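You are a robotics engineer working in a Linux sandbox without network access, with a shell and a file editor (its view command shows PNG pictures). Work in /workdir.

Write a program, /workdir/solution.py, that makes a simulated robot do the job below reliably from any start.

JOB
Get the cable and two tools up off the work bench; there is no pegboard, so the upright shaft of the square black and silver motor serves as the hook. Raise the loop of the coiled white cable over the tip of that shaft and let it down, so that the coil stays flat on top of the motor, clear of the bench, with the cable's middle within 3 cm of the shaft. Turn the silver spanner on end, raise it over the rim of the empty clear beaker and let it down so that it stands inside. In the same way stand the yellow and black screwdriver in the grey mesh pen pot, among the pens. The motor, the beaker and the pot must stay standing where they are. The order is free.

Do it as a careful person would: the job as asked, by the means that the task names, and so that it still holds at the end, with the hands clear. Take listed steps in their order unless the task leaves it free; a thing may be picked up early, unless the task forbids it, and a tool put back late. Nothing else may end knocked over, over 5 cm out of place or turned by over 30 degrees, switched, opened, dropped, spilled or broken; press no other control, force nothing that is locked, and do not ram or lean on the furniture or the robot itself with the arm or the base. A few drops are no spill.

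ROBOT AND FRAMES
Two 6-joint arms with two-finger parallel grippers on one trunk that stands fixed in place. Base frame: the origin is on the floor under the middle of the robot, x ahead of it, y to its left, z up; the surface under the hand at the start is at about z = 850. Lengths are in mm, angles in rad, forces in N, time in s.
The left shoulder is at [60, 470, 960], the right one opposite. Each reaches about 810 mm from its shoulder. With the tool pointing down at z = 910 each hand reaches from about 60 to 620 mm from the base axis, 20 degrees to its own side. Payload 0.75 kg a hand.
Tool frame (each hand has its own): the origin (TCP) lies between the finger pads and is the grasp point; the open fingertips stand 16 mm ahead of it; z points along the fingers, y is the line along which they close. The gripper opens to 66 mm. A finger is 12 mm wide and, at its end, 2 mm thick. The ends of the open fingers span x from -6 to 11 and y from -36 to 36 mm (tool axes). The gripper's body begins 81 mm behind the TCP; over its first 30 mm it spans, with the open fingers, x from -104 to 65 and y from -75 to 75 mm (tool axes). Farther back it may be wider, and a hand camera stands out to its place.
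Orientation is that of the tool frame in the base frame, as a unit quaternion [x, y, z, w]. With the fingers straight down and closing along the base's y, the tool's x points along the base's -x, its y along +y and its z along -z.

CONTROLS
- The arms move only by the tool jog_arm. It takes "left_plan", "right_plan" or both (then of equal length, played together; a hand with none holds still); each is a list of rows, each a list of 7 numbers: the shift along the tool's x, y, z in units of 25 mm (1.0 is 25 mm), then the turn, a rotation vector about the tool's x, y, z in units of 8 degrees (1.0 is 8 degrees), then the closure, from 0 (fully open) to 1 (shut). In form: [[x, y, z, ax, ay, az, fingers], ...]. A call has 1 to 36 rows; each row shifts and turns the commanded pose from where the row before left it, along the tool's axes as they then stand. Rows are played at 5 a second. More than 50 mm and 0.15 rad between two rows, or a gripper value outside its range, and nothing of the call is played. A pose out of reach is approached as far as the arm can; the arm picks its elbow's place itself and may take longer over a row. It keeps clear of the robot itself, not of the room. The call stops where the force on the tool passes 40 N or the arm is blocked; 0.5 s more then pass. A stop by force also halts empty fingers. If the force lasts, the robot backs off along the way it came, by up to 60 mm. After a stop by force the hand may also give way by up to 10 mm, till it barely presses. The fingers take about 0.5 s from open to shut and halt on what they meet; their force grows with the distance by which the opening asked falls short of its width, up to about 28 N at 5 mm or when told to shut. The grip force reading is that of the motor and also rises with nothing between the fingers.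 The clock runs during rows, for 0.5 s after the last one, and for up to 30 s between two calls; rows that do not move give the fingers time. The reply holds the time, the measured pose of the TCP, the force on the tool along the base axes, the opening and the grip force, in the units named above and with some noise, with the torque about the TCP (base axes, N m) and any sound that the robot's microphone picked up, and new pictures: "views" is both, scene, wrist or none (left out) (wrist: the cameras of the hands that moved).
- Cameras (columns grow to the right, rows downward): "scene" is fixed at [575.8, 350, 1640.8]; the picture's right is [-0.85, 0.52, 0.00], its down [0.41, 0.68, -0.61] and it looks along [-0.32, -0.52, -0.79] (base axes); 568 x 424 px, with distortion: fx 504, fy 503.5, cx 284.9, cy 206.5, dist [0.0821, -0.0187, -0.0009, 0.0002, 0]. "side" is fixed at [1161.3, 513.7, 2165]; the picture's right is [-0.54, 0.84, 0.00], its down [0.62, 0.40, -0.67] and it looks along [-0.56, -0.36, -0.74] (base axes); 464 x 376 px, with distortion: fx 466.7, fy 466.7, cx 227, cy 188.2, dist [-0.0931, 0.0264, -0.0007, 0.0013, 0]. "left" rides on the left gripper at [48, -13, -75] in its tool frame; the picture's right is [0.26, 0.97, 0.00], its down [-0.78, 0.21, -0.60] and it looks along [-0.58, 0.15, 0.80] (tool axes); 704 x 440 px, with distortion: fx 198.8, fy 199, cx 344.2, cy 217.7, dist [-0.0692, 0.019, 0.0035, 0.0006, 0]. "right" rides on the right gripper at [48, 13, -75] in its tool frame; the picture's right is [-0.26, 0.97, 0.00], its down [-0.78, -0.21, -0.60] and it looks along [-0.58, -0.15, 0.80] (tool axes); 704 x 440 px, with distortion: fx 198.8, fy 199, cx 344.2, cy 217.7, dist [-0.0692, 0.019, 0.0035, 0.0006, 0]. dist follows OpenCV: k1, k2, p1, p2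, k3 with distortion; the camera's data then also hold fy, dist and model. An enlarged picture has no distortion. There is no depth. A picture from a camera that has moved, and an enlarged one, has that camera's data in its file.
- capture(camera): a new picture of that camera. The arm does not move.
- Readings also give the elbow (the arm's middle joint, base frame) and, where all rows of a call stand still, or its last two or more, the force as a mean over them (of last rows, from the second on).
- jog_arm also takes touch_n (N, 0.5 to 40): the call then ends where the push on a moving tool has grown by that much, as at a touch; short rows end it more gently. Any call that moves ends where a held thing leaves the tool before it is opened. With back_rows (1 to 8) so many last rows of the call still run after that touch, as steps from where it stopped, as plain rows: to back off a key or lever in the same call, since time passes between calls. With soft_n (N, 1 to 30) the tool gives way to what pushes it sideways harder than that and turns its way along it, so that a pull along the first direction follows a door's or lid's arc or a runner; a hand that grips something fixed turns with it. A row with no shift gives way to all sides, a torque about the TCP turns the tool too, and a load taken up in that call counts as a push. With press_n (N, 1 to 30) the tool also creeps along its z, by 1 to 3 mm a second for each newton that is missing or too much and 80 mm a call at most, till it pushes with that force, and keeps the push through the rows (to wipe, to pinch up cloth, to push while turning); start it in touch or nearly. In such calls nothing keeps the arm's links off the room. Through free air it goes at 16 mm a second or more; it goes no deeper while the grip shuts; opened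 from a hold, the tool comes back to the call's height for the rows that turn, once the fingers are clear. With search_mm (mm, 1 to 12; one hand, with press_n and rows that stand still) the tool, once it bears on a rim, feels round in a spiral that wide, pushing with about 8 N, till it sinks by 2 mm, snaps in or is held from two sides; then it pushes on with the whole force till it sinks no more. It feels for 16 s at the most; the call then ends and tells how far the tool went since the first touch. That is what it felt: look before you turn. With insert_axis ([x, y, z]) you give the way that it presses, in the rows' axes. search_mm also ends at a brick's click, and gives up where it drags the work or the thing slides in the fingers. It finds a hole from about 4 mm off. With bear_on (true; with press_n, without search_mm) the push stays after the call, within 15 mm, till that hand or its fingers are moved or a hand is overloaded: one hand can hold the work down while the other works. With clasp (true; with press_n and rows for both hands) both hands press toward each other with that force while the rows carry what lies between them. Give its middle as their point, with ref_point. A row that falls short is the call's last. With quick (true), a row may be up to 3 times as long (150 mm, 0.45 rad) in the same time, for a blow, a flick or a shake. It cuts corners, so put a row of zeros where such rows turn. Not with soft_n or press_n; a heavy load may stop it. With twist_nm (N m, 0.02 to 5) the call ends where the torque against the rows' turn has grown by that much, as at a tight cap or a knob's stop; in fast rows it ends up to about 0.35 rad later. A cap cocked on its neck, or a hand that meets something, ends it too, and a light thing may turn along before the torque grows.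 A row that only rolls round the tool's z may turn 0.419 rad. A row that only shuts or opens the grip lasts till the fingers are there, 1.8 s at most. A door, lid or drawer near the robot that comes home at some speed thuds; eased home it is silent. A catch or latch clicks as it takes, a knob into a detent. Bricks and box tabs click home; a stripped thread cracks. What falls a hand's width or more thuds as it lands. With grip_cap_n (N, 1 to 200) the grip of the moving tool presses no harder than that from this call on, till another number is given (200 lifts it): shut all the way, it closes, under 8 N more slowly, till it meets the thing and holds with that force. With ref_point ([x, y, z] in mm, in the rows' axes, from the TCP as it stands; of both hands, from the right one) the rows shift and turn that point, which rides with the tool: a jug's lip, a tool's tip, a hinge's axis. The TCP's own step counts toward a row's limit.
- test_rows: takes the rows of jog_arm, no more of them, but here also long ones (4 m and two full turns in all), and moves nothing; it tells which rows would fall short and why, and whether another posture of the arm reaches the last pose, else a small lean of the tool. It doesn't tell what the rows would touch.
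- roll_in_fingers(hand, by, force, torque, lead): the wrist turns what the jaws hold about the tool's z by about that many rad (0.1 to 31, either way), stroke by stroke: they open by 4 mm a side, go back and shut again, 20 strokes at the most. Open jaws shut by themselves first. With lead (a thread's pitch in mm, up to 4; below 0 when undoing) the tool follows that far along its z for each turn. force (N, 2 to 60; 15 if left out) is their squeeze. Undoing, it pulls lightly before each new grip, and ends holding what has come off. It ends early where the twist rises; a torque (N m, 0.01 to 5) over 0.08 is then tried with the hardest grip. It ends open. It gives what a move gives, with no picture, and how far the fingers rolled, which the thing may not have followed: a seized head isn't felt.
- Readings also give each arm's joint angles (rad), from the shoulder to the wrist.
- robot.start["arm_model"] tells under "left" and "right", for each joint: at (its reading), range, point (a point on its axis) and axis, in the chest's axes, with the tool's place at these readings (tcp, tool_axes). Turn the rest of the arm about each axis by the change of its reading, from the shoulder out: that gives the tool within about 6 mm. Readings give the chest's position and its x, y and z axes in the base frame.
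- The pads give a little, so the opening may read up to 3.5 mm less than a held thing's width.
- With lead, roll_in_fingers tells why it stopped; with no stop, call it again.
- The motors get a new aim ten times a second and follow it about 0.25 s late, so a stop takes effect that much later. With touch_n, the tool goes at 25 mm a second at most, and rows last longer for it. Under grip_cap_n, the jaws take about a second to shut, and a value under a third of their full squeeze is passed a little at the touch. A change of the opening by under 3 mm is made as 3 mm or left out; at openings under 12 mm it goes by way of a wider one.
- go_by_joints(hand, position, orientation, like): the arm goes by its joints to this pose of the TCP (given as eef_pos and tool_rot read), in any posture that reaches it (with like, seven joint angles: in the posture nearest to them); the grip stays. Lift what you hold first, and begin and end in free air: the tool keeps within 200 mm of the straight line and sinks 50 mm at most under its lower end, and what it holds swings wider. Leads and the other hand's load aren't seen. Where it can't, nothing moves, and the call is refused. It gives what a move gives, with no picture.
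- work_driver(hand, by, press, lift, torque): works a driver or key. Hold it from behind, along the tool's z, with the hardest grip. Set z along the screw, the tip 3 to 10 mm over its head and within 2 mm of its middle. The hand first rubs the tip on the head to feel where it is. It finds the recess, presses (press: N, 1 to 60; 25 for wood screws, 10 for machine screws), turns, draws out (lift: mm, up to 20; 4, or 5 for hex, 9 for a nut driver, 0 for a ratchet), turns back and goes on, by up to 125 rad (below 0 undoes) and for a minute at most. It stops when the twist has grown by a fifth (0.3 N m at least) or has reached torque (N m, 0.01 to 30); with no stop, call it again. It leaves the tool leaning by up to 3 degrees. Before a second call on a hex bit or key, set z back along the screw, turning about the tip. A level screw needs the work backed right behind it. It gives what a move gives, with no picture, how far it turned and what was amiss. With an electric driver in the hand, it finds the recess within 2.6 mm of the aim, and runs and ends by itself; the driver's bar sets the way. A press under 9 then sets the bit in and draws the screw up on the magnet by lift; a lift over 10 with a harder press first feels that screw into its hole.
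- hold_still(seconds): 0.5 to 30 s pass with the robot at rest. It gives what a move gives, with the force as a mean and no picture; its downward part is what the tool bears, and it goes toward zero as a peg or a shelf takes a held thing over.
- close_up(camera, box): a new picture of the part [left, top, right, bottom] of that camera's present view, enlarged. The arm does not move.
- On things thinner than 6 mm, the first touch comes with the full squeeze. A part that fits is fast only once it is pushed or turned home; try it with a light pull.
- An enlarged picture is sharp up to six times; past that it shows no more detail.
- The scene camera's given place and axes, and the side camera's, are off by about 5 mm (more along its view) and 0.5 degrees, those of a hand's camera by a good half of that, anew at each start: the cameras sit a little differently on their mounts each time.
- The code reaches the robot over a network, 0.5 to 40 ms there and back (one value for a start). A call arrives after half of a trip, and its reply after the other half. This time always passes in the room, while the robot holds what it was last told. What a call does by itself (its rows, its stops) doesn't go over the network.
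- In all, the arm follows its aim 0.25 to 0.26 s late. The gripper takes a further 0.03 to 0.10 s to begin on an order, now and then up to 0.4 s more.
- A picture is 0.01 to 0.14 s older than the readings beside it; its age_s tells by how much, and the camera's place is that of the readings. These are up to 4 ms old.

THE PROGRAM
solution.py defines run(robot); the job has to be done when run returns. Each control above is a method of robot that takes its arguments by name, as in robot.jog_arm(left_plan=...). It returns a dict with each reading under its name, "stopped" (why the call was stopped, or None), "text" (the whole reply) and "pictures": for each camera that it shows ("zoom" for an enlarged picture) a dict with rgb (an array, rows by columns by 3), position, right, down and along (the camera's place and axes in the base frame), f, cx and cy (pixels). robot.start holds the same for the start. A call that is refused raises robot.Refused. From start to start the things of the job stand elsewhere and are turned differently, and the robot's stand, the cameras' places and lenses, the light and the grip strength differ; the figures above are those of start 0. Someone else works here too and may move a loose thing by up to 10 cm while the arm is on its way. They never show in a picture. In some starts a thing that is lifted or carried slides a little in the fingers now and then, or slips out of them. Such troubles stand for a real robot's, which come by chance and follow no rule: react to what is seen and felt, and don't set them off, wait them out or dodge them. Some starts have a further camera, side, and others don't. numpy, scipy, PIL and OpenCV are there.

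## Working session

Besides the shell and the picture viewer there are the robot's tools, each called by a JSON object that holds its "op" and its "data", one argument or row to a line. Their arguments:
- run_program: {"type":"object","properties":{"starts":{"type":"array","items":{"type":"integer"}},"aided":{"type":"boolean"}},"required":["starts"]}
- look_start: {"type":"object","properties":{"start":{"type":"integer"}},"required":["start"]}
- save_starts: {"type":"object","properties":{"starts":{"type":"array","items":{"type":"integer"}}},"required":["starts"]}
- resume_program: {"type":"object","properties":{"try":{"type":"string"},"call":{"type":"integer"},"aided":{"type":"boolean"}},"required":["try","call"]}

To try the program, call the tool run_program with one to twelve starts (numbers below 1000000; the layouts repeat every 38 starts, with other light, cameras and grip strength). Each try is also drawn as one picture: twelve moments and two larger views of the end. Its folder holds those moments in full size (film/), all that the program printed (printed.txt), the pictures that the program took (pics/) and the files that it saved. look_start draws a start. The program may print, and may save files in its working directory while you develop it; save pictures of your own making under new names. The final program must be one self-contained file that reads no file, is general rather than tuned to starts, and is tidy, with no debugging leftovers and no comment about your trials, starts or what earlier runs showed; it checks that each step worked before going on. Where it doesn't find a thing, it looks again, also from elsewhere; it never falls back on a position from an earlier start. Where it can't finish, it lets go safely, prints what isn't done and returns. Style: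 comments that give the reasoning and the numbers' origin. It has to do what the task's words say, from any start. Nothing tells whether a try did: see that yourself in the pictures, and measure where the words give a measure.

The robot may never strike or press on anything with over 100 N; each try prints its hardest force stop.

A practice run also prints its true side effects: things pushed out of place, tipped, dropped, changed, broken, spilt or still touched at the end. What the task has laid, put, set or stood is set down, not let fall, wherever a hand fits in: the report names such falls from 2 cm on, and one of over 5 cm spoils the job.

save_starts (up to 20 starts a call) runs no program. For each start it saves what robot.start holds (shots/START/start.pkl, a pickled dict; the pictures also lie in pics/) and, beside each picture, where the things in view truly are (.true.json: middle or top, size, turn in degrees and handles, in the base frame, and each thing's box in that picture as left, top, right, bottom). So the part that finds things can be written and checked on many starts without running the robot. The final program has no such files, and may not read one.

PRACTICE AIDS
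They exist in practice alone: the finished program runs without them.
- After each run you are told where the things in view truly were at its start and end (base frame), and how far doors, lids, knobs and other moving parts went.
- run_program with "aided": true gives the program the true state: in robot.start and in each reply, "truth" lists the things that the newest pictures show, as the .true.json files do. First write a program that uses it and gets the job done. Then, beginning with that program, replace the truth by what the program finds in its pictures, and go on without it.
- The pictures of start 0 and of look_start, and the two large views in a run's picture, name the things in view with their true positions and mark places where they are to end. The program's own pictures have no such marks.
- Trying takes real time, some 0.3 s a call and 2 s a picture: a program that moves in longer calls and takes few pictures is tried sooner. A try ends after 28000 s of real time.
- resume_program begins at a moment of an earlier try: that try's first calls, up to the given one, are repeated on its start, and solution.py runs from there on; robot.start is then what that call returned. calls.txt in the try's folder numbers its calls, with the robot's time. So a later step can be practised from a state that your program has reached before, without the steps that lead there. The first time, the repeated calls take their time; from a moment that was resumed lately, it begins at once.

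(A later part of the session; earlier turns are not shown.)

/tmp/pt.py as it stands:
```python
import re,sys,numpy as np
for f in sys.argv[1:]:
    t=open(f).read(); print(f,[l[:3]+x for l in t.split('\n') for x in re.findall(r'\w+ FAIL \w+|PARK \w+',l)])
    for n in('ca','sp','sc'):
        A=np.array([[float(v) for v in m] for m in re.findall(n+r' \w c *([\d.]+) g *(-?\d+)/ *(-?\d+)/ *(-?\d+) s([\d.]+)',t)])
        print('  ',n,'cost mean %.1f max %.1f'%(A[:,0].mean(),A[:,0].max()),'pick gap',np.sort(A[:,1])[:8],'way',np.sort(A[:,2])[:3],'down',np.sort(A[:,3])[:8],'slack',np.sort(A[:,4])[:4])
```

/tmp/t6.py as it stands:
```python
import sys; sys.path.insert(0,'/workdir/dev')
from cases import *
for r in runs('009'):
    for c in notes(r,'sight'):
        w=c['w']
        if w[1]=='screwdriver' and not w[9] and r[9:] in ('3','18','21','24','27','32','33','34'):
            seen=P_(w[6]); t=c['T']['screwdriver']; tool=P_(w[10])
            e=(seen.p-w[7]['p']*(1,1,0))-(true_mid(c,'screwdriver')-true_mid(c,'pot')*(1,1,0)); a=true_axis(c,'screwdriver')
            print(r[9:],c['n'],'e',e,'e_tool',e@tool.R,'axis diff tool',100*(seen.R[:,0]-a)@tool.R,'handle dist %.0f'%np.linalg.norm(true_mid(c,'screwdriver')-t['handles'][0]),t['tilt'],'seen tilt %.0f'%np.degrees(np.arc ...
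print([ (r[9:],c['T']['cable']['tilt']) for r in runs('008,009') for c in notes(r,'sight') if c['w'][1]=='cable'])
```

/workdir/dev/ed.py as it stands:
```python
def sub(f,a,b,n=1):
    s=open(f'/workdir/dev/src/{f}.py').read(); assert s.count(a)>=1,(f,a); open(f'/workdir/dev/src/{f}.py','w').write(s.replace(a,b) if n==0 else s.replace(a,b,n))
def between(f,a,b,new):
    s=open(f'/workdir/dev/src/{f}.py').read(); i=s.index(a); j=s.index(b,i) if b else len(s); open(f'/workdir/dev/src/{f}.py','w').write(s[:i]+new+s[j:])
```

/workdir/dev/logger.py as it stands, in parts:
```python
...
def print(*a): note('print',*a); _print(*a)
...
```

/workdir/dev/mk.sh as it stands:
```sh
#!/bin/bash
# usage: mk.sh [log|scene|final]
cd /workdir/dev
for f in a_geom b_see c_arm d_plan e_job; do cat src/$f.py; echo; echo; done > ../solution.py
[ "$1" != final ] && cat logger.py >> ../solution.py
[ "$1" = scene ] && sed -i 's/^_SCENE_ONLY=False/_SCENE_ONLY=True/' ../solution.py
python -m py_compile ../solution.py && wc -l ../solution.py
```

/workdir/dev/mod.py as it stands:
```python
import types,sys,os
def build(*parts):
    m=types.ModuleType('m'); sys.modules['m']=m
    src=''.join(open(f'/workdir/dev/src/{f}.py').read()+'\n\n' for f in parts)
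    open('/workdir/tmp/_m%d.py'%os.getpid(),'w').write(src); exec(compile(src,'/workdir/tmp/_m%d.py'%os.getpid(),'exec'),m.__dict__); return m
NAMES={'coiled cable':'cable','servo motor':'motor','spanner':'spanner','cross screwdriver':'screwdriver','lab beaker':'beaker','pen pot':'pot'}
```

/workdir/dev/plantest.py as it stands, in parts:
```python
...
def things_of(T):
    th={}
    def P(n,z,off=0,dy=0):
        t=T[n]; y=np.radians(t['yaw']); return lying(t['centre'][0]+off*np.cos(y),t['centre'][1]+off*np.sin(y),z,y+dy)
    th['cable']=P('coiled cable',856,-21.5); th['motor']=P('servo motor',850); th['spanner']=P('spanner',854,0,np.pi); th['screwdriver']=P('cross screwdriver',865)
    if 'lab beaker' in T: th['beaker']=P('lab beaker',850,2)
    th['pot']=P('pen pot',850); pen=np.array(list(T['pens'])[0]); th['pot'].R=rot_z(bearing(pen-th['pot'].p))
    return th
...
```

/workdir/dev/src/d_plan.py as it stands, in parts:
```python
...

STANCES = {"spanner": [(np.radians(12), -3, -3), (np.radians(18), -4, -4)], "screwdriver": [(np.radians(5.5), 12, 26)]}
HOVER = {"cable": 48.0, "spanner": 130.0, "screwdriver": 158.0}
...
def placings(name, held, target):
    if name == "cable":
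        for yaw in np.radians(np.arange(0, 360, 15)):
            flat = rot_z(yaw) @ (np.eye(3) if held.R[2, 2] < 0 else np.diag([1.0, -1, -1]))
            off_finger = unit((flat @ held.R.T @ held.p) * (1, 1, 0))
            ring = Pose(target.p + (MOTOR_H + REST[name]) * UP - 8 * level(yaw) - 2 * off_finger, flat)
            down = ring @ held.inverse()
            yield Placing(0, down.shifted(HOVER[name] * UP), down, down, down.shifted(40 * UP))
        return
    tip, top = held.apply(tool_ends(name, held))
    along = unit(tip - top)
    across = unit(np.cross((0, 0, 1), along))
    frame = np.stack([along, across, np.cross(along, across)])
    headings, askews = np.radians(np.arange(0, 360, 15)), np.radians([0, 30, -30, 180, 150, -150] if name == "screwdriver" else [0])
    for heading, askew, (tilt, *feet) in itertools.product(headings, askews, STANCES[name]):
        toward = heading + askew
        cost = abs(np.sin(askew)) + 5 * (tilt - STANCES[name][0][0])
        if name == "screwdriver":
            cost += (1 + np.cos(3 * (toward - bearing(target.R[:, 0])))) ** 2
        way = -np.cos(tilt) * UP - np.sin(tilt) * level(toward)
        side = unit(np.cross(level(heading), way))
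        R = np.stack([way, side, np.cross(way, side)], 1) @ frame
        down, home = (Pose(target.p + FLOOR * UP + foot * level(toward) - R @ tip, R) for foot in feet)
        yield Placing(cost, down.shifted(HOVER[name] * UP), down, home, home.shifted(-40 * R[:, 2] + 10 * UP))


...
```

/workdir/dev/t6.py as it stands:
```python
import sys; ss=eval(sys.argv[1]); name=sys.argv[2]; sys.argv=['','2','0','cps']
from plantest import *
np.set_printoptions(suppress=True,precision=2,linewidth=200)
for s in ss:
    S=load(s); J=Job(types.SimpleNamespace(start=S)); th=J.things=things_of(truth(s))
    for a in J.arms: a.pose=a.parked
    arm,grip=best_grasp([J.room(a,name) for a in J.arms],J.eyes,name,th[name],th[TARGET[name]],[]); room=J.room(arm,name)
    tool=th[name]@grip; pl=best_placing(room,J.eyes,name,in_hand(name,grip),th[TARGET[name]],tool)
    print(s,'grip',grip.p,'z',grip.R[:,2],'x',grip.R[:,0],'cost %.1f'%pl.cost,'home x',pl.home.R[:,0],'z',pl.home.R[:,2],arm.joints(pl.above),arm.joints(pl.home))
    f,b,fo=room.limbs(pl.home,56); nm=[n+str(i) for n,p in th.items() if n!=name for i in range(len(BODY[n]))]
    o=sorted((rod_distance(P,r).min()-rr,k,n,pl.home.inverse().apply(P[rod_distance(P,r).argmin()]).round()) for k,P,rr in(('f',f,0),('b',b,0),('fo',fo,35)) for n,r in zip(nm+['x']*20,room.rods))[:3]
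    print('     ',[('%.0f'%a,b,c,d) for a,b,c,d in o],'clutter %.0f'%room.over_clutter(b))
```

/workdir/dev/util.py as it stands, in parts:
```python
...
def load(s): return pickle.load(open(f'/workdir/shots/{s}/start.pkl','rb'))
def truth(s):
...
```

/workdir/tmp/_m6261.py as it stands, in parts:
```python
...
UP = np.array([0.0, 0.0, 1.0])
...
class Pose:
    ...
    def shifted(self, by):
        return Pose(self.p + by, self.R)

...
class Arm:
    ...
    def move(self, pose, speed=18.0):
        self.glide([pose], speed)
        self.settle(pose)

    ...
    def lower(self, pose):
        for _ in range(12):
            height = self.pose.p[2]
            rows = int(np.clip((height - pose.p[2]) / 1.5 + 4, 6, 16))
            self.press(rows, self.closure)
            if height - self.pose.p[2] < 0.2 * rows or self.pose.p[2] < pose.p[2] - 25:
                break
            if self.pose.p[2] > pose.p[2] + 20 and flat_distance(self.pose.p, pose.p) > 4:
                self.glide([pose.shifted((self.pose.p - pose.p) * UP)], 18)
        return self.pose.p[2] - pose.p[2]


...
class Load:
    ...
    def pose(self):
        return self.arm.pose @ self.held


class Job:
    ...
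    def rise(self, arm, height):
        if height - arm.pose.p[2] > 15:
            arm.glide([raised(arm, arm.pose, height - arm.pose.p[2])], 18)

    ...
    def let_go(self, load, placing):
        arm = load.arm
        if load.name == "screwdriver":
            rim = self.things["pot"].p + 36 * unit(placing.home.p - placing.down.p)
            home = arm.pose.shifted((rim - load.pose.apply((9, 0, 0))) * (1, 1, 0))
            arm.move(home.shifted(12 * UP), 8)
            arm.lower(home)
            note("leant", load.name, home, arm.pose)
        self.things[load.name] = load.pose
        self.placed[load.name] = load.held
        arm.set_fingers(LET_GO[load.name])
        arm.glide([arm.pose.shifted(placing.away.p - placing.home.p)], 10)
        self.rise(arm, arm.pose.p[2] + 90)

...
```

View /workdir/runs/013_start11/film.png

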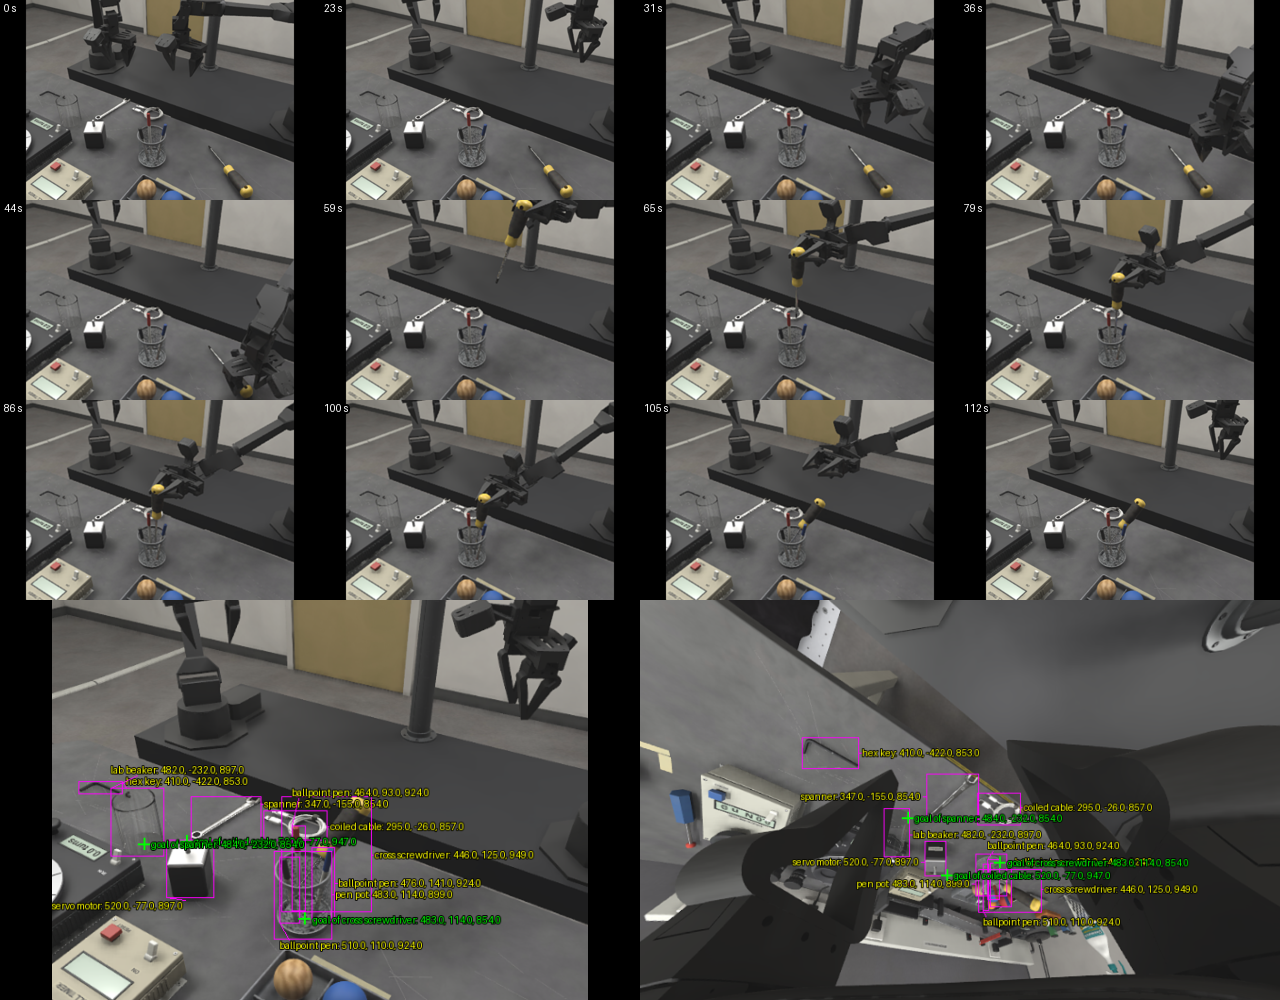

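```bash
cd /workdir/dev; cat > rel3.py <<'E'
from lg import *
import glob
from scipy.spatial.transform import Rotation as Rot
unit=lambda v:v/np.linalg.norm(v)
for f in sorted(x for p in sys.argv[1].split(',') for x in glob.glob(f'/workdir/runs/{p}*/log.pkl')):
    L=pickle.load(open(f,'rb')); T={}; on=False; print(f); ax=None
    def st():
        a=T['screwdriver']; c=np.array(a['centre'])-np.array(T['pot']['centre'])*(1,1,0)-(0,0,850); x=unit(np.array(a['centre'])-a['handles'][0])
        z=unit(-ax+(ax@x)*x); t=np.radians(a['tilt']); zh=unit(z*(1,1,0)); z2=zh*np.sin(t)+np.array([0,0,np.cos(t)])
        if a['tilt']>70: x=unit(x-(x@z2)*z2); z=z2
        c=c-3.5*z; x=unit(x-.078*z); tip=c+102*x; rim=c+x*(97-c[2])/x[2]; lean=(rim-tip)[:2]; ang=lambda v:np.degrees(np.arctan2(v[1],v[0]))
        return 'tip r%2.0f z%2.0f rim r%2.0f lean %2.0f dir %4.0f'%(np.hypot(*tip[:2]),tip[2],np.hypot(*rim[:2]),np.degrees(np.arccos(-x[2])),(ang(lean)-ang(rim)+180)%360-180)
    k=[i for i,e in enumerate(L) if e['name']=='note' and e['words'][0]=='lowered' and e['words'][1]=='screwdriver'][-1]; ax=L[k]['words'][3]['R'][:,2]
    for i,e in enumerate(L):
        got=False
        for t in e.get('R',{}).get('truth',[]):
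            if t['name'] in NAMES and 'centre' in t: T[NAMES[t['name']]]=t; got|=NAMES[t['name']]=='screwdriver'
        if i>k-int(sys.argv[2]) and e['name']=='jog_arm':
            s='left' if 'left_plan' in e['kw'] else 'right'; P=np.array(e['kw'][s+'_plan']); R=e['R']; M=Rot.from_quat(R[s+'_tool_rot']).as_matrix()
            print('  ',e['n'],len(P),'P' if 'press_n' in e['kw'] else ' ','cmd',(M@P[:,:3].sum(0)*25).round(),np.array(R[s+'_eef_pos']),'zel %.1f'%np.degrees(np.arcsin(M[2,2])),'F',np.array(R[s+'_contact_force']),got and st())
            if P[-1,6]<1: break
E
python rel3.py 013_start11,013_start15,013_start4,013_start6,012_start31 6
```

```text
/workdir/runs/012_start31/log.pkl
   30 1   cmd [-2.  5. -0.] [ 384.7  129.2 1132. ] zel -29.3 F [  7.9 -21.8   4.3] tip r10 z103 rim r 9 lean  8 dir -145
   31 16 P cmd [0. 0. 0.] [ 384.1  131.4 1092.8] zel -29.3 F [  6.9 -18.    2.6] tip r11 z65 rim r15 lean  9 dir   21
   32 16 P cmd [0. 0. 0.] [ 382.8  134.  1062.8] zel -29.5 F [ 2.3 -7.   4.2] tip r 8 z35 rim r18 lean 11 dir   20
   33 16 P cmd [0. 0. 0.] [ 383.3  134.7 1032.3] zel -29.5 F [-0.6 -2.3  8.5] tip r 8 z 4 rim r23 lean 11 dir   15
   34 6 P cmd [0. 0. 0.] [ 383.5  134.8 1032.3] zel -29.3 F [ 0.1 -0.9  7.3] tip r 8 z 4 rim r23 lean 11 dir   15
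   37 4   cmd [ 5. 10. 12.] [ 387.7  140.1 1031.6] zel -29.4 F [  5.7 -18.3   1.5] tip r10 z 4 rim r29 lean 12 dir    9
   38 2   cmd [ 1.  5. 13.] [ 389.9  145.  1037.3] zel -29.5 F [  6.  -14.2  -2.9] tip r14 z10 rim r31 lean 12 dir    1
   39 7 P cmd [0. 0. 0.] [ 390.   147.3 1031.7] zel -29.1 F [  4.6 -14.6   5.2] tip r15 z 4 rim r34 lean 11 dir   -0
   40 6 P cmd [0. 0. 0.] [ 390.5  147.6 1031.5] zel -28.8 F [  2.5 -11.9   8.2] tip r13 z 4 rim r33 lean 12 dir    4
   41 3   cmd [0. 0. 0.] [ 389.5  148.  1026.4] zel -29.3 F [  2.9 -10.2   3.9] tip r36 z28 rim r31 lean 44 dir  -10
/workdir/runs/013_start11/log.pkl
   36 16 P cmd [0. 0. 0.] [ 461.3  121.6 1100.8] zel 0.6 F [ 1.9 -1.7  5.9] tip r13 z62 rim r16 lean  4 dir   -1
   37 16 P cmd [0. 0. 0.] [ 462.   121.2 1082. ] zel 0.6 F [ 1.1 -1.   6. ] tip r14 z43 rim r17 lean  5 dir  -24
   38 16 P cmd [0. 0. 0.] [ 461.9  120.9 1058.3] zel 0.6 F [ 2.8 -2.4  6. ] tip r12 z19 rim r18 lean  5 dir  -17
   39 15 P cmd [0. 0. 0.] [ 461.8  120.7 1043.1] zel 1.5 F [-1.9  0.9  6.9] tip r11 z 5 rim r19 lean  6 dir  -14
   40 6 P cmd [0. 0. 0.] [ 461.7  120.6 1043.1] zel 1.5 F [-0.3  0.9  7.9] tip r11 z 5 rim r19 lean  6 dir  -14
   43 4   cmd [-16.   6.  12.] [ 447.2  125.5 1041.5] zel 0.4 F [ 10.1 -10.4  -2.6] tip r11 z 5 rim r28 lean 11 dir   -6
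   44 2   cmd [-2.  1. 14.] [ 446.2  127.9 1047.4] zel 0.6 F [ 6.1 -8.3 -7.3] tip r12 z11 rim r27 lean 10 dir   -1
   45 6 P cmd [0. 0. 0.] [ 444.6  128.8 1046.6] zel 1.7 F [ 1.4 -2.   5.6] tip r11 z11 rim r28 lean 12 dir  -14
   46 3   cmd [0. 0. 0.] [ 444.7  129.7 1047.4] zel 2.0 F [ 3.2 -2.5  5.6] tip r38 z30 rim r32 lean 46 dir  -11
/workdir/runs/013_start15/log.pkl
   35 16 P cmd [0. 0. 0.] [ 447.3  -33.9 1129.6] zel 4.9 F [ 1.9 -4.4  4.7] tip r12 z94 rim r13 lean  9 dir  -32
   36 1   cmd [ 5. -8. -0.] [ 450.1  -39.9 1123.4] zel 2.9 F [-8.8 19.5 -2.7] tip r14 z87 rim r15 lean  7 dir   -8
   37 16 P cmd [0. 0. 0.] [ 451.8  -42.6 1079.9] zel 3.0 F [ 2.1 -3.7  5.1] tip r12 z44 rim r18 lean  7 dir  -23
   38 16 P cmd [0. 0. 0.] [ 452.2  -43.3 1039.9] zel 3.7 F [-0.2 -0.9  7.9] tip r 9 z 4 rim r21 lean  8 dir  -14
   39 6 P cmd [0. 0. 0.] [ 452.2  -43.3 1039.8] zel 3.9 F [-0.7  5.2  6.9] tip r 9 z 4 rim r21 lean  8 dir  -14
   42 4   cmd [-15.   6.  12.] [ 438.8  -40.  1038. ] zel 3.3 F [  8.8 -17.7   0. ] tip r 9 z 5 rim r28 lean 12 dir   -7
   43 2   cmd [-2.  3. 14.] [ 436.8  -37.  1037.9] zel 2.8 F [  8.2 -19.8  -6. ] tip r10 z 5 rim r31 lean 13 dir   -2
   44 2   cmd [ 0. -1. 14.] [ 436.6  -36.2 1041.8] zel 3.0 F [ 0.3 -3.3 -8.3] tip r10 z 9 rim r30 lean 13 dir   -0
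   45 1   cmd [ 1. -1. 10.] [ 436.7  -37.4 1051.3] zel 3.6 F [-1.4  1.3 -9.5] tip r10 z18 rim r27 lean 13 dir  -11
   46 11 P cmd [0. 0. 0.] [ 435.5  -35.7 1049.9] zel 5.3 F [ 2.  -3.2  5.1] tip r10 z19 rim r25 lean 16 dir  -23
   47 3   cmd [0. 0. 0.] [ 435.3  -36.2 1048.4] zel 5.3 F [ 0.2 -0.4  4.7] tip r39 z30 rim r30 lean 46 dir   -8
/workdir/runs/013_start4/log.pkl
   42 16 P cmd [0. 0. 0.] [ 535.6   -6.2 1168.3] zel 9.4 F [ 3.5 -2.7  5.7] tip r12 z124 rim r 9 lean  8 dir -145
   43 16 P cmd [0. 0. 0.] [ 536.7   -6.7 1122.8] zel 9.4 F [ 2.8 -2.4  5.3] tip r13 z79 rim r15 lean  8 dir   21
   44 16 P cmd [0. 0. 0.] [ 536.3   -6.8 1088. ] zel 9.4 F [ 4.6 -2.8  5.1] tip r11 z44 rim r18 lean  8 dir   10
   45 16 P cmd [0. 0. 0.] [ 537.3   -7.3 1047. ] zel 10.1 F [ 3.8 -2.3  6.5] tip r 8 z 4 rim r22 lean  9 dir    1
   46 6 P cmd [0. 0. 0.] [ 537.1   -7.1 1047. ] zel 10.1 F [ 4.4 -4.3  7. ] tip r 8 z 4 rim r22 lean  9 dir    1
   49 4   cmd [-7. 14. 12.] [ 532.7    5.3 1045.1] zel 9.5 F [ 16.4 -12.4   1. ] tip r10 z 4 rim r30 lean 13 dir   -0
   50 2   cmd [-2.  2. 14.] [ 529.2    6.3 1045.7] zel 9.0 F [15.1 -9.2 -4.7] tip r12 z 5 rim r33 lean 13 dir   -6
   51 2   cmd [ 1.  1. 13.] [ 529.2    6.2 1046.2] zel 8.9 F [-2.5  1.7 -9.4] tip r14 z 5 rim r33 lean 12 dir  -13
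   52 2   cmd [ 1.  1. 13.] [ 530.5    5.9 1057.3] zel 9.8 F [-1.6  0.3 -7.5] tip r 7 z16 rim r27 lean 14 dir   -0
   53 10 P cmd [0. 0. 0.] [ 527.3    7.5 1060.7] zel 12.3 F [ 2.9 -4.   5.9] tip r 3 z22 rim r24 lean 16 dir    4
   54 3   cmd [0. 0. 0.] [ 527.4    7.7 1060.7] zel 12.5 F [-3.2 -0.1  4.2] tip r33 z25 rim r31 lean 41 dir   -0
/workdir/runs/013_start6/log.pkl
   31 16 P cmd [0. 0. 0.] [ 321.8   25.5 1134.2] zel 4.6 F [ 2.  -4.8  4.8] tip r12 z116 rim r11 lean  7 dir  127
   32 16 P cmd [0. 0. 0.] [ 322.3   24.2 1085.6] zel 4.5 F [ 1.6 -5.   4.6] tip r13 z67 rim r15 lean  6 dir  -37
   33 16 P cmd [0. 0. 0.] [ 322.7   23.1 1037.5] zel 4.6 F [ 1.  -5.3  3. ] tip r12 z19 rim r21 lean  7 dir  -20
   34 14 P cmd [0. 0. 0.] [ 322.3   23.8 1022.9] zel 4.9 F [ 1.7 -6.4  7. ] tip r14 z 4 rim r22 lean  6 dir  -30
   35 6 P cmd [0. 0. 0.] [ 322.2   23.7 1022.9] zel 4.9 F [-0.7  1.7  7.3] tip r13 z 4 rim r22 lean  7 dir  -31
   38 4   cmd [-11.  -7.  12.] [ 312.3   19.1 1025. ] zel 4.7 F [-0.4 20.5  0.5] tip r22 z 7 rim r32 lean  7 dir   -8
   39 1   cmd [-1. -2. 10.] [ 311.2   17.7 1028.5] zel 4.7 F [-0.2 15.9 -2. ] tip r24 z10 rim r34 lean  7 dir  -10
   40 7 P cmd [0. 0. 0.] [ 311.3   16.3 1022.7] zel 4.8 F [0.7 4.1 6. ] tip r25 z 4 rim r33 lean  6 dir  -34
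   41 6 P cmd [0. 0. 0.] [ 311.2   16.  1022.6] zel 5.2 F [-1.5  8.2  6. ] tip r22 z 4 rim r33 lean  7 dir  -26
   42 3   cmd [0. 0. 0.] [ 311.2   15.9 1022.7] zel 5.2 F [ 0.8  0.2 -0.8] tip r20 z 5 rim r33 lean 12 dir  -33
```

```bash
cd /workdir/dev; python - <<'E'
from ed import *
sub('d_plan','''[(np.radians(5.5), 12, 26)]''','''[(np.radians(6.5), 10, 24)]''')
sub('d_plan','''np.radians([0, 30, -30, 180, 150, -150] if name == "screwdriver" else [0])''','''np.radians([0, 30, -30, 60, -60, 90, -90, 180] if name == "screwdriver" else [0])''')
sub('d_plan','''cost = abs(np.sin(askew)) + 5''','''cost = 2.5 * (1 - np.cos(askew)) + 5''')
sub('e_job','''            arm.move(home.shifted(12 * UP), 8)
''','''            self.rise(arm, home.p[2] + 35)
            arm.move(home.shifted((arm.pose.p - home.p) * UP), 8)
''')
sub('c_arm','''        for _ in range(12):
            height''','''        for stroke in range(12):
            height''')
sub('c_arm','''            if height - self.pose.p[2] < 0.2 * rows or''','''            if stroke and height - self.pose.p[2] < 0.2 * rows or''')
from util import *
T=truth(11); print(T['pen pot top'],T['pen pot'],T['cross screwdriver'],T.get('beaker top'),T['spanner'],sep='\n')
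E
time python plantest.py 2 'range(38)' cps > /tmp/p2; python /tmp/pt.py /tmp/p2; cut -d'|' -f3 /tmp/p2 | cut -c1-27 | paste - - - - - -;  python t6.py '(4,6,11,25,37,15,0)' screwdriver | cut -c1-200
```

```text
{'name': 'pen pot', 'top': [483.0, 114.0, 854.0], 'size': [55.0, 55.0], 'yaw': -74.0}
{'name': 'pen pot', 'centre': [483.0, 114.0, 899.0], 'size': [80.0, 80.0, 98.0], 'yaw': -74.0, 'tilt': 0, 'foot_top_z': [850.0, 948.0], 'box': [300, 164, 351, 230]}
{'name': 'cross screwdriver', 'centre': [406.0, 318.0, 865.0], 'size': [204.0, 34.0, 31.0], 'yaw': -126.0, 'tilt': 0, 'foot_top_z': [850.0, 881.0], 'handles': [[440.0, 363.0, 865.0]], 'box': [321, 140, 414, 155]}
{'name': 'beaker', 'top': [484.0, -232.0, 854.0], 'size': [47.0, 47.0], 'yaw': 13.0}
{'name': 'spanner', 'centre': [347.0, -155.0, 854.0], 'size': [174.0, 30.0, 9.0], 'yaw': 176.0, 'tilt': 1, 'foot_top_z': [848.0, 859.0], 'handles': [[346.0, -154.0, 854.0]], 'box': [145, 196, 191, 262]}
/tmp/p2 []
   ca cost mean 1.1 max 2.9 pick gap [23. 23. 24. 24. 26. 26. 28. 28.] way [21. 26. 28.] down [0. 0. 0. 0. 0. 0. 0. 0.] slack [0.2  0.22 0.28 0.31]
   sp cost mean 1.3 max 3.1 pick gap [14. 15. 17. 17. 17. 17. 17. 17.] way [32. 32. 32.] down [17. 17. 17. 17. 17. 21. 21. 21.] slack [0.27 0.3  0.37 0.39]
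   sc cost mean 2.6 max 5.1 pick gap [ 8. 11. 11. 12. 12. 12. 14. 15.] way [32. 32. 33.] down [13. 13. 13. 14. 15. 18. 18. 19.] slack [0.22 0.27 0.27 0.28]
 sc l c 3.2 g26/35/19 s0.37	 sc l c 1.2 g26/33/21 s0.43	 sc l c 2.3 g17/34/24 s0.30	 sc l c 4.4 g17/34/14 s0.32	 sc l c 4.7 g16/32/20 s0.33	 sc l c 3.0 g17/35/23 s0.38
 sc l c 5.1 g17/35/13 s0.27	 sc l c 2.0 g24/34/24 s0.41	 sc l c 2.5 g17/34/22 s0.59	 sc l c 2.1 g29/34/24 s0.47	 sc l c 4.8 g17/32/13 s0.44	 sc l c 4.4 g17/35/13 s0.50
 sc l c 2.1 g29/35/25 s0.46	 sc l c 2.4 g34/35/25 s0.49	 sc l c 1.8 g50/34/20 s0.75	 sc l c 2.2 g17/34/24 s0.33	 sc l c 1.3 g24/33/24 s0.34	 sc l c 2.0 g11/34/24 s0.54
 sc l c 4.2 g12/33/15 s0.68	 sc l c 2.4 g30/35/25 s0.51	 sc l c 2.5 g41/34/23 s0.66	 sc l c 2.1 g14/34/24 s0.49	 sc l c 2.3 g12/35/23 s0.53	 sc l c 2.9 g12/35/23 s0.43
 sc l c 2.2 g11/34/24 s0.69	 sc l c 3.1 g18/34/24 s0.22	 sc l c 2.6 g24/34/24 s0.27	 sc l c 1.8 g22/34/24 s0.50	 sc l c 1.6 g35/33/22 s0.36	 sc l c 1.5 g36/34/22 s0.36
 sc l c 1.7 g38/33/22 s0.38	 sc l c 2.1 g 8/34/24 s0.64	 sc l c 3.5 g17/33/18 s0.43	 sc l c 1.5 g29/35/22 s0.71		 sc l c 0.8 g27/34/24 s0.48
 sc l c 3.1 g24/34/18 s0.58	 sc l c 2.9 g15/34/22 s0.28				
4 grip [-71.  -0.   1.] z [ 0.  0. -1.] x [1. 0. 0.] cost 4.7 home x [ 0.09  0.11 -0.99] z [ 0.27 -0.96 -0.08] [-0.72  0.6   0.88 -1.3   0.6   1.41] [-0.74  0.67  1.3  -2.02  0.63  2.27]
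      [('20', 'f', 'pot1', array([ 21.,  28., -24.])), ('33', 'f', 'pot2', array([ 7., 30., 16.])), ('38', 'f', 'pot3', array([ 21.,  41., -24.]))] clutter 59
6 grip [-57.   0.   1.] z [ 0.  0. -1.] x [-1.  0. -0.] cost 5.2 home x [0.07 0.15 0.99] z [ 0.86  0.48 -0.14] [-1.34  0.54  0.99  1.44  1.86  1.47] [-1.34  0.62  1.4   1.32  1.76  0.98]
      [('14', 'f', 'pot3', array([-5., 30., 16.])), ('19', 'f', 'pot2', array([-29.,  49., -50.])), ('22', 'f', 'pot1', array([-24., -28., -37.]))] clutter 114
11 grip [-59.  -0.   1.] z [ 0.  0. -1.] x [1. 0. 0.] cost 4.3 home x [-0.11  0.13 -0.99] z [ 0.96 -0.24 -0.14] [-0.95  0.19  1.53  1.54  0.7  -1.54] [-0.96  0.42  1.75  2.02  0.8  -2.19]
      [('14', 'f', 'pot2', array([ 7., 30., 16.])), ('18', 'f', 'pot3', array([ 31.,  49., -50.])), ('22', 'f', 'pot1', array([ 26., -28., -37.]))] clutter 76
25 grip [-71.    -1.14   6.49] z [ 0.    0.17 -0.98] x [1. 0. 0.] cost 3.0 home x [-0.17 -0.03 -0.98] z [ 0.85 -0.51 -0.13] [-0.92  0.55  0.93  1.05  0.44 -1.17] [-0.89  0.65  1.3   2.12  0.42 -2.33]
      [('24', 'f', 'pot3', array([ 26.,  28., -37.])), ('25', 'f', 'pot1', array([ 31., -49., -50.])), ('27', 'f', 'pot2', array([  7., -30.,  16.]))] clutter 47
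37 grip [-71.  -0.   1.] z [ 0.  0. -1.] x [1. 0. 0.] cost 2.9 home x [-0.07  0.15 -0.99] z [ 0.86 -0.48 -0.14] [-0.99  0.15  1.54  1.51  0.48 -1.47] [-1.01  0.37  1.79  2.23  0.64 -2.31]
      [('22', 'f', 'pot1', array([ 31.,  28., -50.])), ('25', 'f', 'pot2', array([12., 28.,  3.])), ('26', 'b', 'pot1', array([ 46.,  -4., -73.]))] clutter 82
15 grip [-71.  -0.   1.] z [ 0.  0. -1.] x [1. 0. 0.] cost 2.2 home x [-0.16 -0.06 -0.99] z [ 0.95 -0.27 -0.14] [-1.04  0.58  0.88  1.27  0.8  -1.38] [-1.01  0.65  1.29  1.78  0.75 -2.07]
      [('25', 'f', 'pot2', array([ 31., -49., -50.])), ('25', 'f', 'pot1', array([ 31., -28., -50.])), ('25', 'f', 'pot3', array([  7., -29.,  16.]))] clutter 73
0 grip [-56.91   3.68  11.34] z [-0.17 -0.3  -0.94] x [ 0.98 -0.05 -0.17] cost 3.1 home x [ 0.1   0.09 -0.99] z [ 0.86 -0.5   0.04] [-0.97  0.03  1.87  2.22  0.57 -2.16] [-1.    0.34  2.04  2.55  0.95
      [('19', 'f', 'pot3', array([ 26.,  45., -37.])), ('19', 'f', 'pot2', array([ 7., 30., 16.])), ('23', 'f', 'pot1', array([ 26., -28., -37.]))] clutter 58
real	1m23.057s
user	2m42.313s
sys	0m0.156s
```

```bash
cd /workdir/dev; ./mk.sh log; grep -n '^ORDER' ../solution.py; cat fin.py | head -30
```

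```text
1322 ../solution.py
880:ORDER = ("cable", "spanner", "screwdriver")
from lg import *
import glob
for f in sorted(glob.glob(f'/workdir/runs/{sys.argv[1]}*/log.pkl')):
    L=[e for e in pickle.load(open(f,'rb')) if 'R' in e]; T={};T0={}
    for e in L:
        for t in e['R'].get('truth',[]):
            if t['name'] in NAMES and 'centre' in t: T[NAMES[t['name']]]=t; T0.setdefault(NAMES[t['name']],t)
    d=lambda a,b: np.array(T[a]['centre'])-T[b]['centre']
    m=lambda a: np.linalg.norm(np.array(T[a]['centre'])-T0[a]['centre'])
    print('%-14s'%f.split('/')[-2],'calls %3d t%4d'%(len(L),max(e['R'].get('time',0) for e in L)),' '.join('%s r%2.0f z%3.0f t%3d |'%(a[:2],np.hypot(*d(a,b)[:2]),T[a]['centre'][2]-850,T[a]['tilt']) for a,b in(('cable','motor'),('spanner','beaker'),('screwdriver','pot'))),'moved %.0f %.0f %.0f'%(m('motor'),m('beaker'),m('pot')))
```

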